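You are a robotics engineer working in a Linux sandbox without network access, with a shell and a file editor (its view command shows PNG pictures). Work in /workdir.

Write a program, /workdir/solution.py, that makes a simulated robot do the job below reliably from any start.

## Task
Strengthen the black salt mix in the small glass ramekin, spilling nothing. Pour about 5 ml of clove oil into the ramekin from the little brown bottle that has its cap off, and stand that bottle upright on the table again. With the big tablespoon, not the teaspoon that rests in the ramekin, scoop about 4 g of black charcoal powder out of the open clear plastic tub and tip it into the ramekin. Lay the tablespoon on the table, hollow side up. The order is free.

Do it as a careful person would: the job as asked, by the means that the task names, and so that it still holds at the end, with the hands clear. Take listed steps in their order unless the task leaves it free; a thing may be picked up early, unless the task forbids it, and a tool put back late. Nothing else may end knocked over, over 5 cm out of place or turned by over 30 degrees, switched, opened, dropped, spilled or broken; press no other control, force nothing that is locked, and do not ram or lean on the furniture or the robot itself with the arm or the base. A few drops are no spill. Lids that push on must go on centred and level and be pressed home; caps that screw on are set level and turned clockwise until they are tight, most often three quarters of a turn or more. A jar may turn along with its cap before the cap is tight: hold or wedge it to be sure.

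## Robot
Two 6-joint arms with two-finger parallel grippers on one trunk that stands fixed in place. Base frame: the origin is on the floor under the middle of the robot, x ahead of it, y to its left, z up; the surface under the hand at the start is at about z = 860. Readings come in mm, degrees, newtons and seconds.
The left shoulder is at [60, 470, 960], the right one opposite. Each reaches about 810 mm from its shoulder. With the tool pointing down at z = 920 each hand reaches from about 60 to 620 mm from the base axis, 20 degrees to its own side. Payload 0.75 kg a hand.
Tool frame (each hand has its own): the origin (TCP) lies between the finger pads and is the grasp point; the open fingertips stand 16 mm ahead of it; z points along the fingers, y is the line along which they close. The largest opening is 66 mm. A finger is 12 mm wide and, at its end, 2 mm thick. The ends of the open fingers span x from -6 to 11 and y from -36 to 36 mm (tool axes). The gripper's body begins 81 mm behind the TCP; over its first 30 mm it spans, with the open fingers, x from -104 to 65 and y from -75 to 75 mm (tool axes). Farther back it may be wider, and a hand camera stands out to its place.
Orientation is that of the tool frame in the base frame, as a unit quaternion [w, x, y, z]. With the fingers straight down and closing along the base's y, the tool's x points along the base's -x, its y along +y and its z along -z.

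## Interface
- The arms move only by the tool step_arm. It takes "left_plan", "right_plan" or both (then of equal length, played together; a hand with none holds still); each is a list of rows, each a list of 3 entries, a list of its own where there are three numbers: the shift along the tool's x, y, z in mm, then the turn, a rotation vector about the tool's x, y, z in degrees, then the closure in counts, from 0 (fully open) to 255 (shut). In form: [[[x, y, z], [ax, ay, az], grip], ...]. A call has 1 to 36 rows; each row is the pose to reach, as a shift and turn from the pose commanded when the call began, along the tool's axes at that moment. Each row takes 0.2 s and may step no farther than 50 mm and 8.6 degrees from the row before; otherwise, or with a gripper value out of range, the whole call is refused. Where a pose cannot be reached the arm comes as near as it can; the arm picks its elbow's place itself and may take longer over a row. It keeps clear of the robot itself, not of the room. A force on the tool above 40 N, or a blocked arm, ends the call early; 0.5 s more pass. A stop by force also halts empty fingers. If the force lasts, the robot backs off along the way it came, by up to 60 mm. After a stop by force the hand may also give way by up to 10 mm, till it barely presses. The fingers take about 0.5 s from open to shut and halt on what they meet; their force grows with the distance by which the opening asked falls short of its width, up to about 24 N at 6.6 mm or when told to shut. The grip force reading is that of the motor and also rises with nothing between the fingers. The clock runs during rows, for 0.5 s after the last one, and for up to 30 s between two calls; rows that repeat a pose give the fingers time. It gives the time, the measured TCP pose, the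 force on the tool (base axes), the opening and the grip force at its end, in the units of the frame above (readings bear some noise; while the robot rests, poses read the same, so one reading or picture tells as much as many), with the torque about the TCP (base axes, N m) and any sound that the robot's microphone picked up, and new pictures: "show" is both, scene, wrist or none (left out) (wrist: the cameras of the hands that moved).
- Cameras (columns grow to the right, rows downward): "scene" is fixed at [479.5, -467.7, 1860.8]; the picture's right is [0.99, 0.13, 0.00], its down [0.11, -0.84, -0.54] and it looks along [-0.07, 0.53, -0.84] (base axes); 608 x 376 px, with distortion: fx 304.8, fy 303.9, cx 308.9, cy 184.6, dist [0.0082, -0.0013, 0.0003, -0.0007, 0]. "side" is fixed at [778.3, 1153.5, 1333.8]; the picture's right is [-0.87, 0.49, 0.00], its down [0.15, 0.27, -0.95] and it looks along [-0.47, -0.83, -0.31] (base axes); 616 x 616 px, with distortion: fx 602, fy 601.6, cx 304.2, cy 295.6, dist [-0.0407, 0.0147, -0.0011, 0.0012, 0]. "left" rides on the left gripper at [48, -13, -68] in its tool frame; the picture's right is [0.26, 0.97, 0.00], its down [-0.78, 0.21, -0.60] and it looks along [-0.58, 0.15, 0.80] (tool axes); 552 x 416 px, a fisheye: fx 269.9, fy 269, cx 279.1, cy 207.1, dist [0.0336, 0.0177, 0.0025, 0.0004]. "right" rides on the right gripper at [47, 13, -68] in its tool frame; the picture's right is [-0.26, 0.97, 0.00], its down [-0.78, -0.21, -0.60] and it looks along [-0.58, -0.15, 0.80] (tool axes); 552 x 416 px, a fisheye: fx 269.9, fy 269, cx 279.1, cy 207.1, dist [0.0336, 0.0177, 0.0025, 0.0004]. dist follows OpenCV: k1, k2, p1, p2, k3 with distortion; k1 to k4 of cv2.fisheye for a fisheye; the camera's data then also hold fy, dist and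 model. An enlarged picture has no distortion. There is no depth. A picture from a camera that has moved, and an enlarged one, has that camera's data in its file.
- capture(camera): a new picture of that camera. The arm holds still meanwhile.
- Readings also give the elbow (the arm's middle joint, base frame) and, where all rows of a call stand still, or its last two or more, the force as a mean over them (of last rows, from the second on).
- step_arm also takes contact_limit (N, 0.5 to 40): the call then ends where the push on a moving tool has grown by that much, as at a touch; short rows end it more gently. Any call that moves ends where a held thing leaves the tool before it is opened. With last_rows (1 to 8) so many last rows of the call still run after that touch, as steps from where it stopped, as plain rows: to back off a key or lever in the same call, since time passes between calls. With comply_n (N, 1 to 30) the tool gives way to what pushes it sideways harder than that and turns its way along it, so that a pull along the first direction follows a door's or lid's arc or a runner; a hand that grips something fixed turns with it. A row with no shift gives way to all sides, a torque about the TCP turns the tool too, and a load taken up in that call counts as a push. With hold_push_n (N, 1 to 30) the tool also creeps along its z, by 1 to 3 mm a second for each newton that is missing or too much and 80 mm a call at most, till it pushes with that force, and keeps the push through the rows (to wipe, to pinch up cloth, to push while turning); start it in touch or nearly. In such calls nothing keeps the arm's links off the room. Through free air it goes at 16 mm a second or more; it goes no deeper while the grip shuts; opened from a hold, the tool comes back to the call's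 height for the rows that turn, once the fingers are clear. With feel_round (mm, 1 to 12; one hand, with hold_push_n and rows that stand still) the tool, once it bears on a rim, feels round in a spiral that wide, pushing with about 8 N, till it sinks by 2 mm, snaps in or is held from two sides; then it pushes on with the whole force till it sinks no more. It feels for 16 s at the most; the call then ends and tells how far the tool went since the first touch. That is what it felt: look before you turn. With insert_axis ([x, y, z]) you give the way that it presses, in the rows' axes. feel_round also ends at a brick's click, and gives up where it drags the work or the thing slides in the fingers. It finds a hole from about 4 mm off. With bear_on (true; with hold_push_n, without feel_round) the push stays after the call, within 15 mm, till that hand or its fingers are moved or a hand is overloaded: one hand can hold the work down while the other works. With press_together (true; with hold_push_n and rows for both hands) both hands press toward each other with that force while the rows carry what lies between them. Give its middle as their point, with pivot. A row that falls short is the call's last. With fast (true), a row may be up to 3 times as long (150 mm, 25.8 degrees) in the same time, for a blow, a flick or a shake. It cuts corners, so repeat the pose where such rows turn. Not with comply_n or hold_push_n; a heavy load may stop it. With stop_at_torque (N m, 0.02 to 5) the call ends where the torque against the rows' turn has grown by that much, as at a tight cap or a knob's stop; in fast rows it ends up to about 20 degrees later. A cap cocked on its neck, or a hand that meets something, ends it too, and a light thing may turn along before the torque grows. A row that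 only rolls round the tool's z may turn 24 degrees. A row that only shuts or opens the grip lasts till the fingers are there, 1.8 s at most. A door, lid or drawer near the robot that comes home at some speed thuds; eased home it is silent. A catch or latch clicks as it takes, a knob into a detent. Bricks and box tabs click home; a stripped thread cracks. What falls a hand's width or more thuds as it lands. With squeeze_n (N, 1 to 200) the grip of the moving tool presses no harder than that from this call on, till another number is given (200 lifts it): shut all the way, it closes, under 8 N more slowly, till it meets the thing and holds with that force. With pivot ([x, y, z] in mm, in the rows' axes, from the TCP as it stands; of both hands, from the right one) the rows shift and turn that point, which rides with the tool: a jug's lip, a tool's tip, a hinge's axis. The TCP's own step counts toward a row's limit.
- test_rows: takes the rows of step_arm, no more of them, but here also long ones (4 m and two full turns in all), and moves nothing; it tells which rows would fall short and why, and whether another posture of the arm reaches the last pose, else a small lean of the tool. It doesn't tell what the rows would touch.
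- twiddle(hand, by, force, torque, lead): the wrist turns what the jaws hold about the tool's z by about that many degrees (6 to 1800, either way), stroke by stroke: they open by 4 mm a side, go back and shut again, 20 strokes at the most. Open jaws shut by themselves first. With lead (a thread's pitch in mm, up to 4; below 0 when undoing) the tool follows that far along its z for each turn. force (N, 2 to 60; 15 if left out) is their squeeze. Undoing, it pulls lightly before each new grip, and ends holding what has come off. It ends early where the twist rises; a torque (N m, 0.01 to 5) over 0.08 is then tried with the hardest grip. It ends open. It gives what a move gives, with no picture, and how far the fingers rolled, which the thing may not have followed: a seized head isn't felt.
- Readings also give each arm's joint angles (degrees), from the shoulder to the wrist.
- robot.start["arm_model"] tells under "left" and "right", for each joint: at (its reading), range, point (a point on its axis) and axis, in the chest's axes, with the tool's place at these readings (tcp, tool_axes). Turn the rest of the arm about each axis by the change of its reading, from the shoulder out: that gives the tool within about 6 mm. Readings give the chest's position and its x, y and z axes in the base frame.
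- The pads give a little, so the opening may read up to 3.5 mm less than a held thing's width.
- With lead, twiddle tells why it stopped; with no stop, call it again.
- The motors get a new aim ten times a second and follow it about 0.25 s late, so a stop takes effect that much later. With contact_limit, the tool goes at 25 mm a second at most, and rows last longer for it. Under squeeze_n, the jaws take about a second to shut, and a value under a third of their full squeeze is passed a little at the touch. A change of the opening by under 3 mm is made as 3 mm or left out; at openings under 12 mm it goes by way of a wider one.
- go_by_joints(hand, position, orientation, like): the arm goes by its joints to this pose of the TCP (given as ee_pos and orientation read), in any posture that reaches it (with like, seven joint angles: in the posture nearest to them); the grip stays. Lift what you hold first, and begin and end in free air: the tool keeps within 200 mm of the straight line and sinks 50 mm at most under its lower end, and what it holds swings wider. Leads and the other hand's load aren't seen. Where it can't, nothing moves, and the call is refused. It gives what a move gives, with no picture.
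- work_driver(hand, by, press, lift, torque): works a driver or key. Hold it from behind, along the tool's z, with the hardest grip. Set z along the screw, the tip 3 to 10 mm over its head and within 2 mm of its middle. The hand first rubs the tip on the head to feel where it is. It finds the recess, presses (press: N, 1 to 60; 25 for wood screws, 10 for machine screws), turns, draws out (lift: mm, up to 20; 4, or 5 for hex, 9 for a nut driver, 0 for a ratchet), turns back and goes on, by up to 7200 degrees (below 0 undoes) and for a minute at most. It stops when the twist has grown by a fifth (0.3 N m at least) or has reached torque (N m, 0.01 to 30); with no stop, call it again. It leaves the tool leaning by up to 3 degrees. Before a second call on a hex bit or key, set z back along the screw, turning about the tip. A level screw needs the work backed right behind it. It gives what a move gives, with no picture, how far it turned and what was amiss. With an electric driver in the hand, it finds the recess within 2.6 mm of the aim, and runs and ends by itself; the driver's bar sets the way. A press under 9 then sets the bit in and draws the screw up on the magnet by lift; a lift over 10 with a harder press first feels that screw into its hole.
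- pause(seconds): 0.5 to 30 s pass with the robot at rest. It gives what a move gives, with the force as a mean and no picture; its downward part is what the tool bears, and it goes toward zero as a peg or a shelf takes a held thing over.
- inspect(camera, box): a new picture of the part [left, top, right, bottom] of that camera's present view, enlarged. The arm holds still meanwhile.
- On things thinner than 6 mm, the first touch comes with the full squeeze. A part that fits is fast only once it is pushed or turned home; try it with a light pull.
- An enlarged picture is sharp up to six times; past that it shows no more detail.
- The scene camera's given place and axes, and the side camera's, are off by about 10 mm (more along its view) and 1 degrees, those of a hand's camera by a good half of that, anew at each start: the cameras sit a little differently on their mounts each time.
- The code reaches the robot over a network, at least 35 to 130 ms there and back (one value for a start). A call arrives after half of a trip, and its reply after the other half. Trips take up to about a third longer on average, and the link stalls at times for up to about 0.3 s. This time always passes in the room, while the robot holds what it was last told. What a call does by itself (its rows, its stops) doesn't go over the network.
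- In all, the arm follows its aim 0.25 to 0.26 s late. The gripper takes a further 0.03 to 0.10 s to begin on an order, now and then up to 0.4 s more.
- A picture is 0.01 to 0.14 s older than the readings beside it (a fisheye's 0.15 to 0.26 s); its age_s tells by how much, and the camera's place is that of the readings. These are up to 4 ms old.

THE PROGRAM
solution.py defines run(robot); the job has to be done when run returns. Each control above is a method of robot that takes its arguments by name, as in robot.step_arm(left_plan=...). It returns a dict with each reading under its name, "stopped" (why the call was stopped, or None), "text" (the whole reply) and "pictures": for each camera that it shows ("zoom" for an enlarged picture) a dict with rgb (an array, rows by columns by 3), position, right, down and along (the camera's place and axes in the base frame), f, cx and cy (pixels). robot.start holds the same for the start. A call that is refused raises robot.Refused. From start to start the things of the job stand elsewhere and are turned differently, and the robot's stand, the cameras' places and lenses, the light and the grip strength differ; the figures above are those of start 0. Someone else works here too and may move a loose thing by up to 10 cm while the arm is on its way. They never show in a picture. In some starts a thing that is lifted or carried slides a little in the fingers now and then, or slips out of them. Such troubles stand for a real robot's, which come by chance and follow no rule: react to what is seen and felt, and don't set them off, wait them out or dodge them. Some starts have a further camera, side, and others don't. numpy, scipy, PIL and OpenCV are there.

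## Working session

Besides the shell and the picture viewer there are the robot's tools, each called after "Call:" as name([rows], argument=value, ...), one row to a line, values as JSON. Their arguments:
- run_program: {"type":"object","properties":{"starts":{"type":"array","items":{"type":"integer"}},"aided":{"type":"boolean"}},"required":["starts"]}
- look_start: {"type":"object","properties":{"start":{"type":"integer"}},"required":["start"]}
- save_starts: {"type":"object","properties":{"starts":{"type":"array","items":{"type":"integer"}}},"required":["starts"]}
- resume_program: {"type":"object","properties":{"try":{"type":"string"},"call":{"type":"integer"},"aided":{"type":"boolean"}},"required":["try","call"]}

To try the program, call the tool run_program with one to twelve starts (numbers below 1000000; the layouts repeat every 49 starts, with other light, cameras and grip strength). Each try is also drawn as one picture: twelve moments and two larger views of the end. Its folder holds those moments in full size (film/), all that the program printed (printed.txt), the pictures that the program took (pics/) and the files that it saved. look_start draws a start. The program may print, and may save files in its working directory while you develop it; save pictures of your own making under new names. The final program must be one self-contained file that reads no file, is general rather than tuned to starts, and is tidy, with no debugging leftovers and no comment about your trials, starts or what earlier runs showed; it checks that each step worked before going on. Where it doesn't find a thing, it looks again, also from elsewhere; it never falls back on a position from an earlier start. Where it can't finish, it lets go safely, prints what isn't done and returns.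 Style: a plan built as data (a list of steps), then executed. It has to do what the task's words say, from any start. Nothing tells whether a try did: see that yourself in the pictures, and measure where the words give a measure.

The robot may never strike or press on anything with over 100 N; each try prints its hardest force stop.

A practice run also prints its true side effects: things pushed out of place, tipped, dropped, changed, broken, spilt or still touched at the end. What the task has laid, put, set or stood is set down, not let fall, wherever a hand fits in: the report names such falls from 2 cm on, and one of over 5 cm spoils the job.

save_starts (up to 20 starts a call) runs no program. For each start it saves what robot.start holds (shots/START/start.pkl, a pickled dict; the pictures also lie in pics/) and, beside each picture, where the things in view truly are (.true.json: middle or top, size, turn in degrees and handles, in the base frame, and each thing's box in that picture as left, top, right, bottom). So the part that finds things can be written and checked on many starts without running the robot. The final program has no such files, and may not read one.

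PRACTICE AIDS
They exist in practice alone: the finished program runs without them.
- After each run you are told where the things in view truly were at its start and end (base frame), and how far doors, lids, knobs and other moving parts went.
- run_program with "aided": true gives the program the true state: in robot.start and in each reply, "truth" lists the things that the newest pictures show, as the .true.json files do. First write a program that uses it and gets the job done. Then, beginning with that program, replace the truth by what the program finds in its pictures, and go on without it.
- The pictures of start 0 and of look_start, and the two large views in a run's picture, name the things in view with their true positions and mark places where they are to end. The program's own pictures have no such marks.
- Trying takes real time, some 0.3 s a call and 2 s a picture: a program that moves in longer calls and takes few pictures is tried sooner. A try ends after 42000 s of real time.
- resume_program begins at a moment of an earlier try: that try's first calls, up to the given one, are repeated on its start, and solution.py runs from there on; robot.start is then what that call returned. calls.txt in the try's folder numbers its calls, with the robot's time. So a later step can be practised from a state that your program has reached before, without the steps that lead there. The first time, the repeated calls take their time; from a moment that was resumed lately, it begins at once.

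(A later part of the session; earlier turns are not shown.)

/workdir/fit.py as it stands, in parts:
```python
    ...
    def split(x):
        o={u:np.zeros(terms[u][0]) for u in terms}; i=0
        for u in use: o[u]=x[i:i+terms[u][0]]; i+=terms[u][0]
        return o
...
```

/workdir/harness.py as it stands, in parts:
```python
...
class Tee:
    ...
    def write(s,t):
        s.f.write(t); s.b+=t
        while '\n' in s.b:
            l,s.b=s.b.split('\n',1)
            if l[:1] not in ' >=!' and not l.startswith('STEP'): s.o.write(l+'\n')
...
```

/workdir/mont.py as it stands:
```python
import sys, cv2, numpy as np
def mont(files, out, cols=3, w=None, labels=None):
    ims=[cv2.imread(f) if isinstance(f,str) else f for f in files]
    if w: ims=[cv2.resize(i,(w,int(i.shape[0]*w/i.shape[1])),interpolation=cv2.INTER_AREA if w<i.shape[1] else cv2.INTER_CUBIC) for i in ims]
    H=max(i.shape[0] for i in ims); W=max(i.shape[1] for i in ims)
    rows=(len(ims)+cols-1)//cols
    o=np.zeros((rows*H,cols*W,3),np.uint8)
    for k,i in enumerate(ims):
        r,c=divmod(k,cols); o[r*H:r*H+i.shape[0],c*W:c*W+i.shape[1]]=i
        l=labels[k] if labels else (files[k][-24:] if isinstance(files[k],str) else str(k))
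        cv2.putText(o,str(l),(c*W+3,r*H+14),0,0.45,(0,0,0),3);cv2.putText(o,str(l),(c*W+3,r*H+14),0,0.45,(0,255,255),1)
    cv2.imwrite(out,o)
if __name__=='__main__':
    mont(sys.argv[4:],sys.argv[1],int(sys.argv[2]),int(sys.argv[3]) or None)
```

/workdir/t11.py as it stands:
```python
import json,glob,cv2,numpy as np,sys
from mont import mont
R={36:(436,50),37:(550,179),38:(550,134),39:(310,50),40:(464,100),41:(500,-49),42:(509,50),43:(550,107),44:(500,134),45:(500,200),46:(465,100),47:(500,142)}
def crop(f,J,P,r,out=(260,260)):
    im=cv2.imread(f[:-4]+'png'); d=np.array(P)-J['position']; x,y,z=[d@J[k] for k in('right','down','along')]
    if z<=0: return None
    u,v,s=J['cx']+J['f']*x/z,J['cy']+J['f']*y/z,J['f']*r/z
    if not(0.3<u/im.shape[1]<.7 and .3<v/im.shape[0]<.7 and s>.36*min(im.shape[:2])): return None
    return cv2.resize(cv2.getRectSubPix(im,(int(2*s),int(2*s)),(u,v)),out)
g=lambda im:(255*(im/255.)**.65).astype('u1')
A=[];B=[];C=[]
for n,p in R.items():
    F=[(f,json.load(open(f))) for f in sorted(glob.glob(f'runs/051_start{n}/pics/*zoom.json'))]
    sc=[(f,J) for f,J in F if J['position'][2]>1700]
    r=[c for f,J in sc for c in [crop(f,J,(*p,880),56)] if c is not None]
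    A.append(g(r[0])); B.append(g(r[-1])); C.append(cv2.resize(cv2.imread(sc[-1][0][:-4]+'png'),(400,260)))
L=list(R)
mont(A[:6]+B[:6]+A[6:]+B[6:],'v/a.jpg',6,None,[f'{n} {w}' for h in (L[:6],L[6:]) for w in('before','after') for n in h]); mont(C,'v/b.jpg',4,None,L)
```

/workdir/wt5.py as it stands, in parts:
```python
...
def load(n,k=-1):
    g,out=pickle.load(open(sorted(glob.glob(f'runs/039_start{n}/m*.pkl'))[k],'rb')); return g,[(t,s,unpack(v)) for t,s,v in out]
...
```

```bash
cd /workdir && python3 - <<'E'
s=open('t11.py').read()
s=s.replace("sc=[(f,J) for f,J in F if J['position'][2]>1700]","S=json.load(open(f'runs/051_start{n}/pics/000_scene.json'))['position']; print(n,S); sc=[(f,J) for f,J in F if np.linalg.norm(np.subtract(J['position'],S))<1]")
s=s.replace("0.3<u/im.shape[1]<.7 and .3<v/im.shape[0]<.7 and s>.36*min(im.shape[:2])","0.25<u/im.shape[1]<.75 and .25<v/im.shape[0]<.75 and s>.36*min(im.shape[:2])")
s=s.replace("return cv2.resize(cv2.getRectSubPix(im,(int(2*s),int(2*s)),(u,v)),out)","return cv2.resize(im,out)")
open('t11.py','w').write(s)
E
python3 t11.py && ls -l v/a.jpg v/b.jpg
```

```text
36 [830.2, 392.8, 1507.7]
37 [1163.6, -21.5, 1610.3]
38 [1007.0, 2.2, 1603.5]
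39 [1285.0, -230.4, 1723.6]
40 [1145.7, -175.7, 1737.1]
41 [850.1, -382.3, 1825.9]
42 [781.5, -356.5, 1775.5]
43 [958.1, 252.3, 1674.8]
44 [746.0, -404.8, 1652.2]
45 [782.8, -392.8, 1537.4]
46 [1069.0, 675.7, 1699.5]
47 [300.3, 840.3, 1835.5]
-rw-r--r-- 1 agent agent 542024 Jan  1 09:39 v/a.jpg
-rw-r--r-- 1 agent agent 419197 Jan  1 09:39 v/b.jpg
```

View /workdir/v/a.jpg

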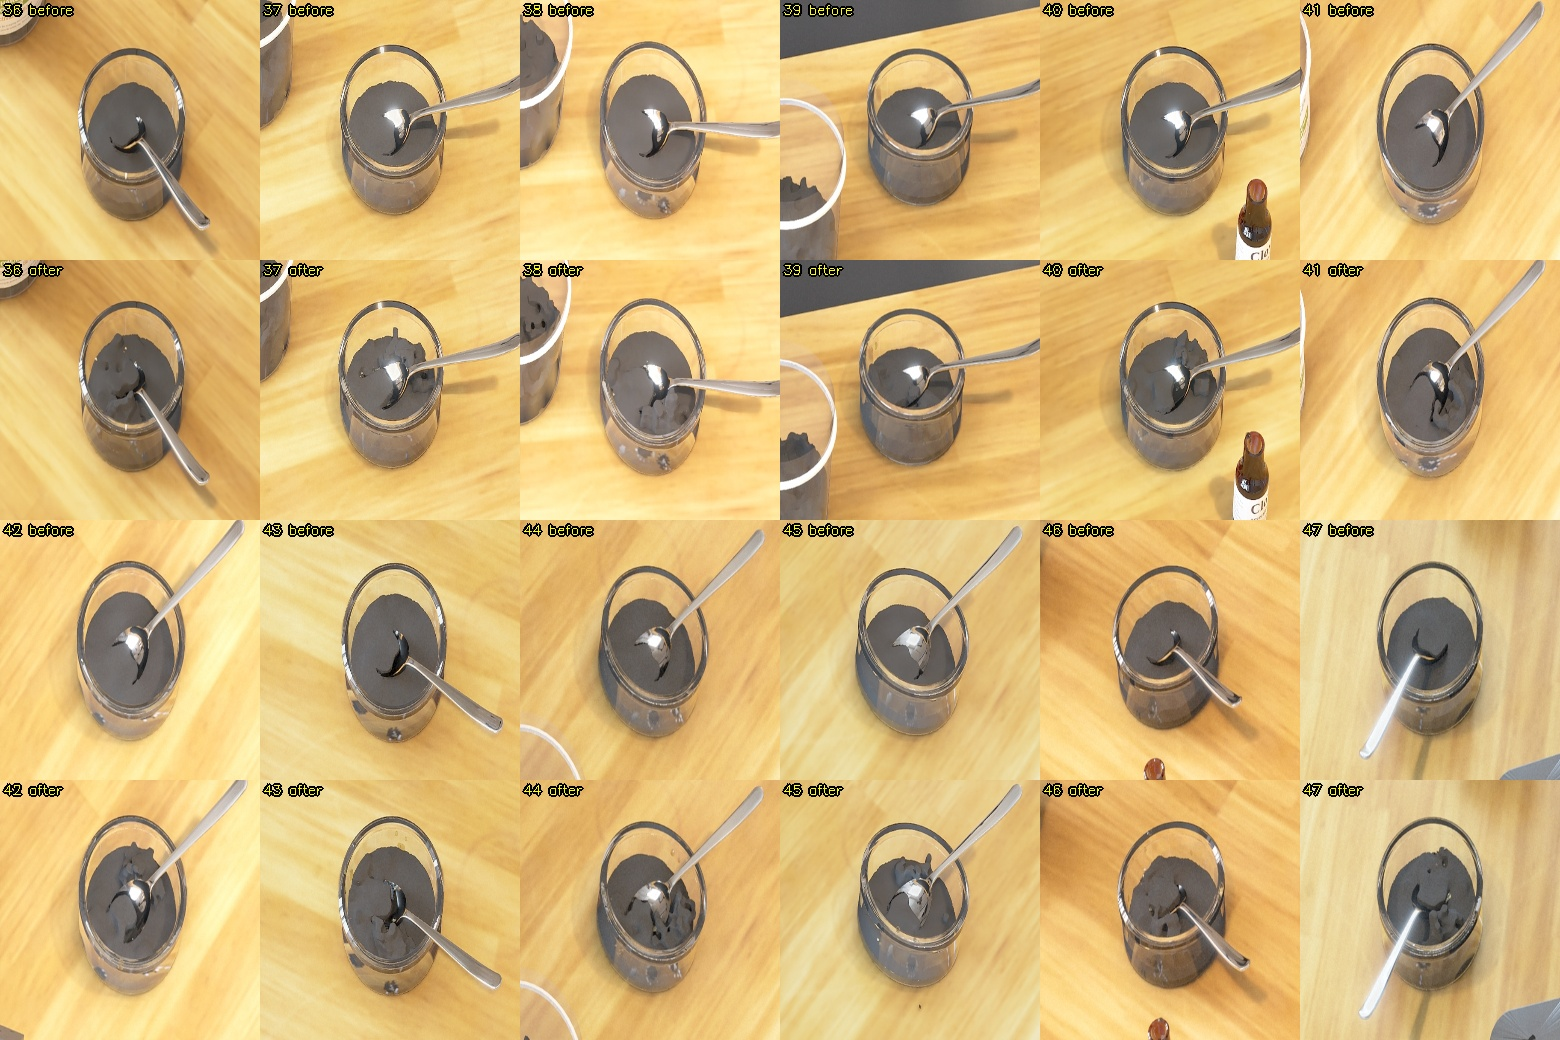

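View /workdir/v/b.jpg

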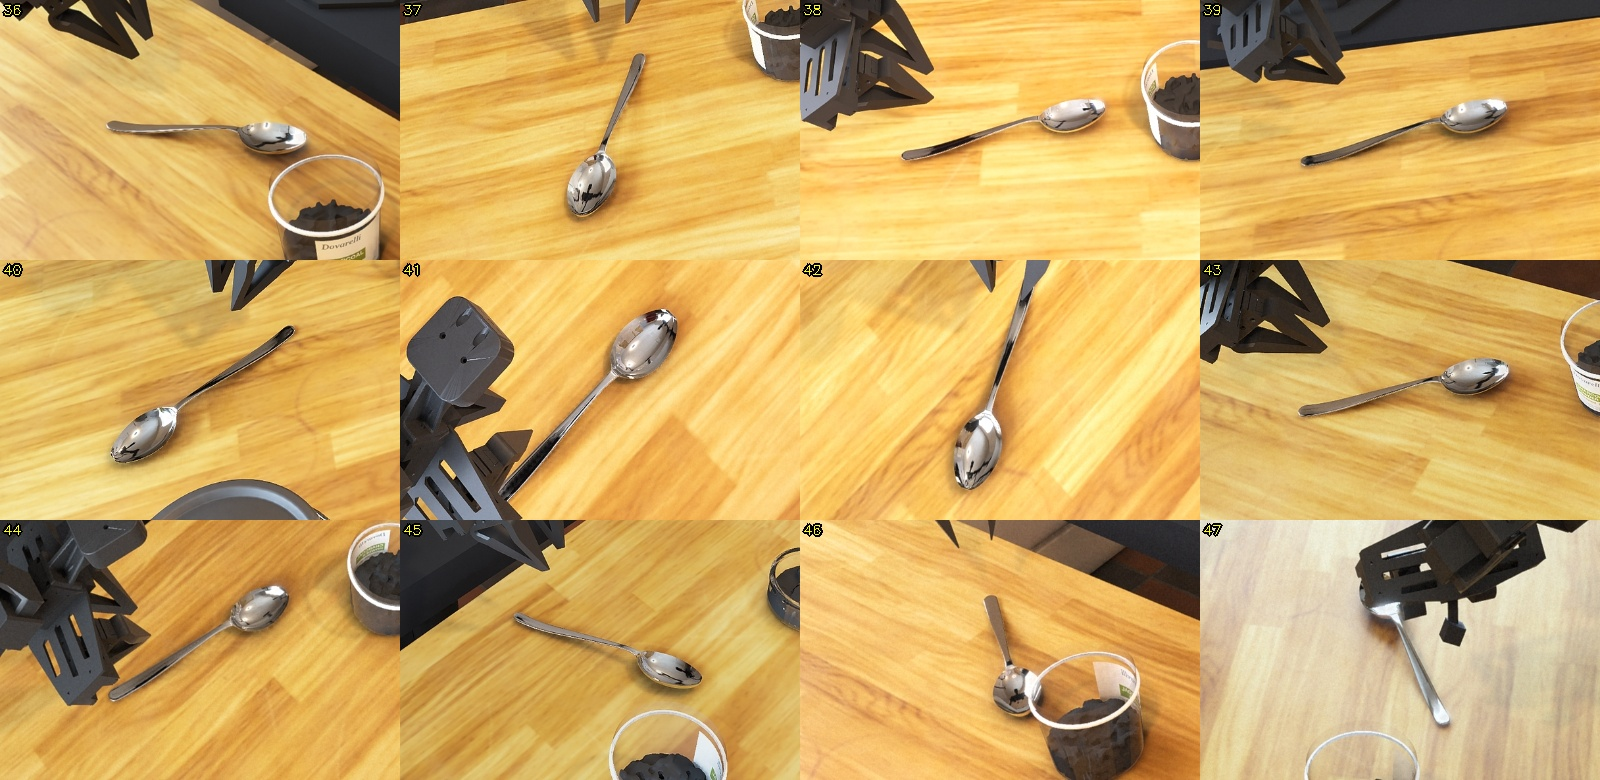

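```bash
cd /workdir && cat runs/051_start39/printed.txt; ls runs/051_start39/pics/*.png | tail -24; cat runs/051_start47/printed.txt; ls runs/051_start47/pics/*.png | tail -8; python3 - <<'E'
import glob,cv2,numpy as np
from mont import mont
g=lambda im:(255*(im/255.)**.6).astype('u1')
F=sorted(glob.glob('runs/051_start39/pics/*.png'))
F=[f for f in F if int(f.split('/')[-1][:3])>=266][:16]
mont([cv2.resize(g(cv2.imread(f)),(420,315)) for f in F],'v/a.jpg',4,None,[f.split('/')[-1] for f in F])
E
```

```text
Done, with about 3.8 g of charcoal.
runs/051_start39/pics/249_zoom.png
runs/051_start39/pics/250_zoom.png
runs/051_start39/pics/254_zoom.png
runs/051_start39/pics/255_zoom.png
runs/051_start39/pics/265_zoom.png
runs/051_start39/pics/266_zoom.png
runs/051_start39/pics/267_zoom.png
runs/051_start39/pics/268_zoom.png
runs/051_start39/pics/269_zoom.png
runs/051_start39/pics/270_right.png
runs/051_start39/pics/271_zoom.png
runs/051_start39/pics/274_zoom.png
runs/051_start39/pics/275_zoom.png
runs/051_start39/pics/276_zoom.png
runs/051_start39/pics/284_zoom.png
runs/051_start39/pics/285_zoom.png
runs/051_start39/pics/286_zoom.png
runs/051_start39/pics/287_right.png
runs/051_start39/pics/288_zoom.png
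runs/051_start39/pics/293_zoom.png
runs/051_start39/pics/294_zoom.png
runs/051_start39/pics/296_zoom.png
runs/051_start39/pics/305_zoom.png
runs/051_start39/pics/306_zoom.png
Done, with about 3.8 g of charcoal.
runs/051_start47/pics/283_zoom.png
runs/051_start47/pics/284_right.png
runs/051_start47/pics/285_zoom.png
runs/051_start47/pics/291_zoom.png
runs/051_start47/pics/292_zoom.png
runs/051_start47/pics/293_zoom.png
runs/051_start47/pics/302_zoom.png
runs/051_start47/pics/303_zoom.png
```

View /workdir/runs/051_start47/film.png

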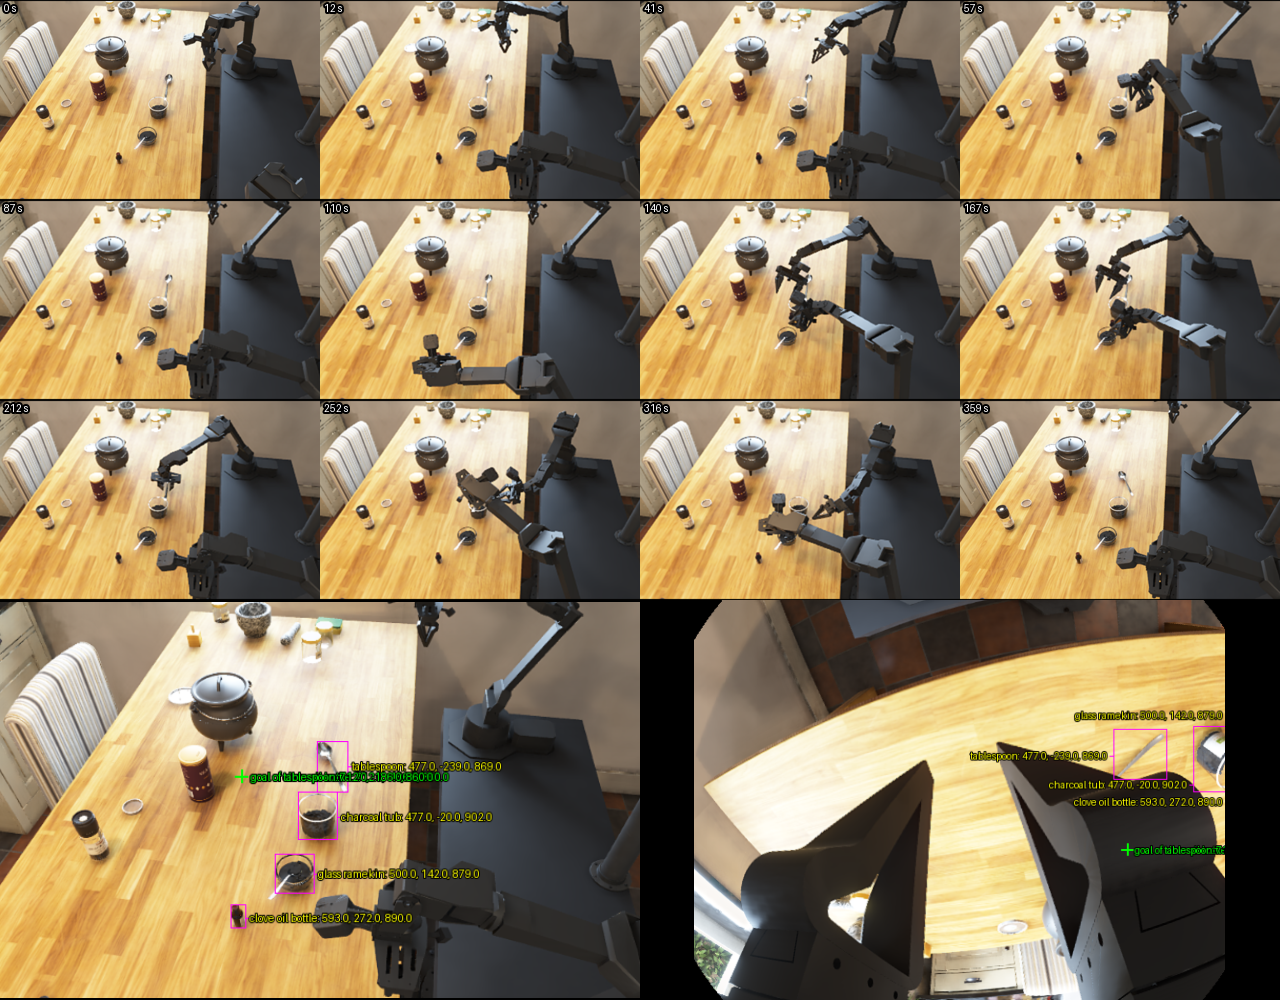

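View /workdir/v/a.jpg

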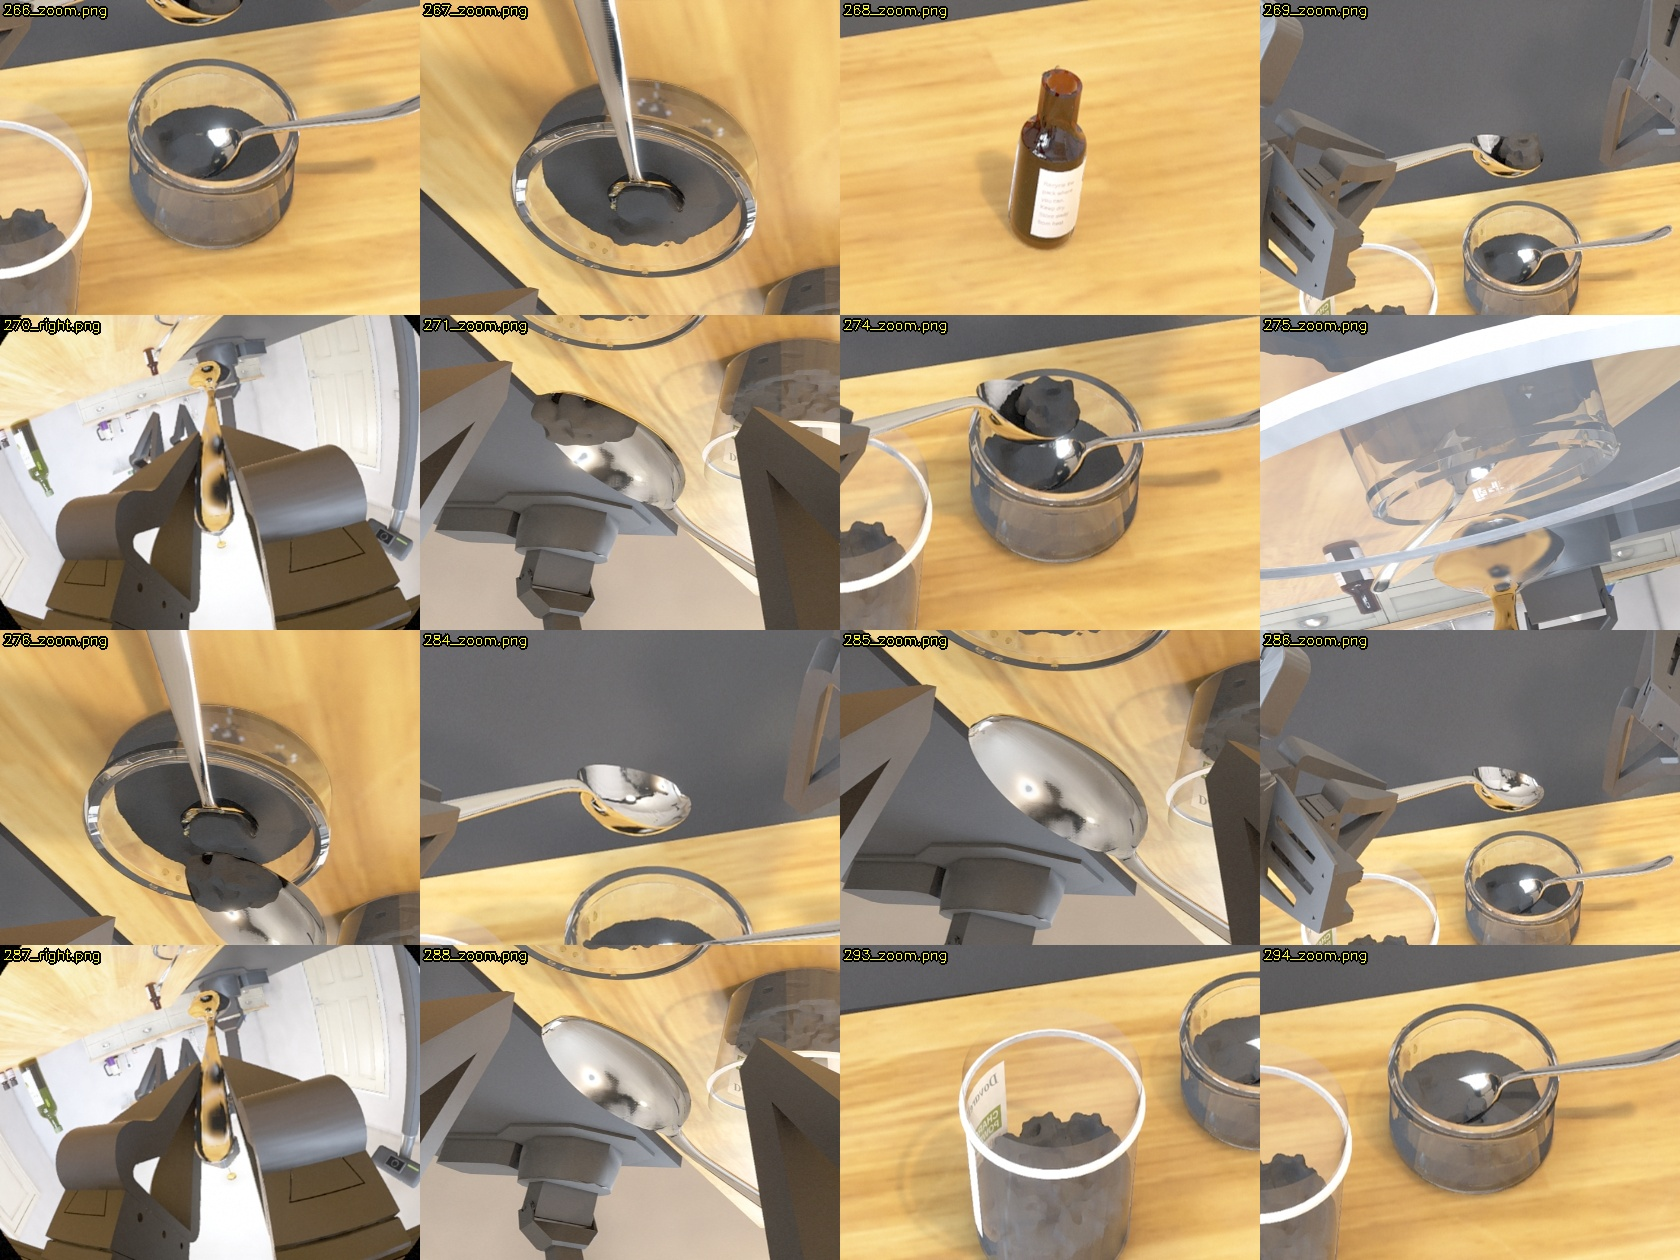

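View /workdir/runs/051_start47/pics/303_zoom.png

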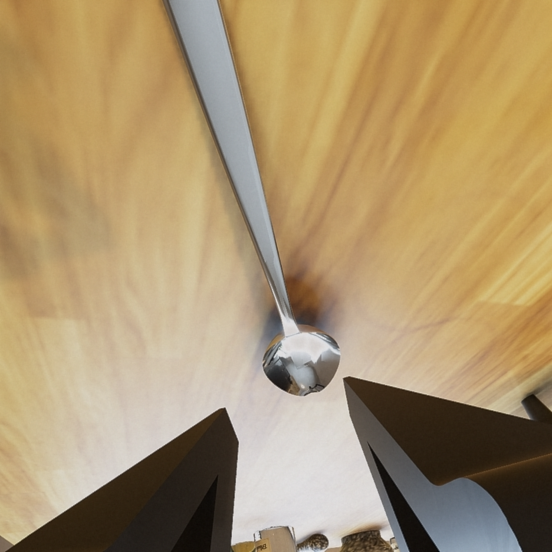

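```bash
cd /workdir && cmp solution.py final_051.py && cmp solution.py runs/051_start47/solution.py && echo identical; for n in $(seq 36 47); do echo "$n: $(tr '\n' '|' < runs/051_start$n/printed.txt)"; done; grep -nE "open\(|imwrite|imread|pickle|truth|np\.load|^import|^from" solution.py; wc -l solution.py
```

```text
identical
36: Could not take the tablespoon: the right arm stopped: stopped in row 9 (right hand): the held thing left the tool; the commanded pose is now the measured one|Done, with about 3.6 g of charcoal.|
37: Could not take the tablespoon: the spoon is not where it should be|Done, with about 4.2 g of charcoal.|
38: Done, with about 3.8 g of charcoal.|
39: Done, with about 3.8 g of charcoal.|
40: Done, with about 4.2 g of charcoal.|
41: Done, with about 3.9 g of charcoal.|
42: Could not draw the tablespoon within reach: the spoon is not where it should be|Done, with about 4.0 g of charcoal.|
43: Done, with about 3.8 g of charcoal.|
44: Done, with about 3.7 g of charcoal.|
45: Could not take the tablespoon: the spoon is not where it should be|Done, with about 4.0 g of charcoal.|
46: Could not take the tablespoon: the spoon is not where it should be|Done, with about 3.6 g of charcoal.|
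47: Done, with about 3.8 g of charcoal.|
7:import contextlib
8:import heapq
9:import itertools
10:import re
11:from collections import Counter, namedtuple
13:import cv2
14:import numpy as np
15:from scipy import ndimage
16:from scipy.spatial.distance import cdist
17:from scipy.spatial.transform import Rotation
2154 solution.py
```

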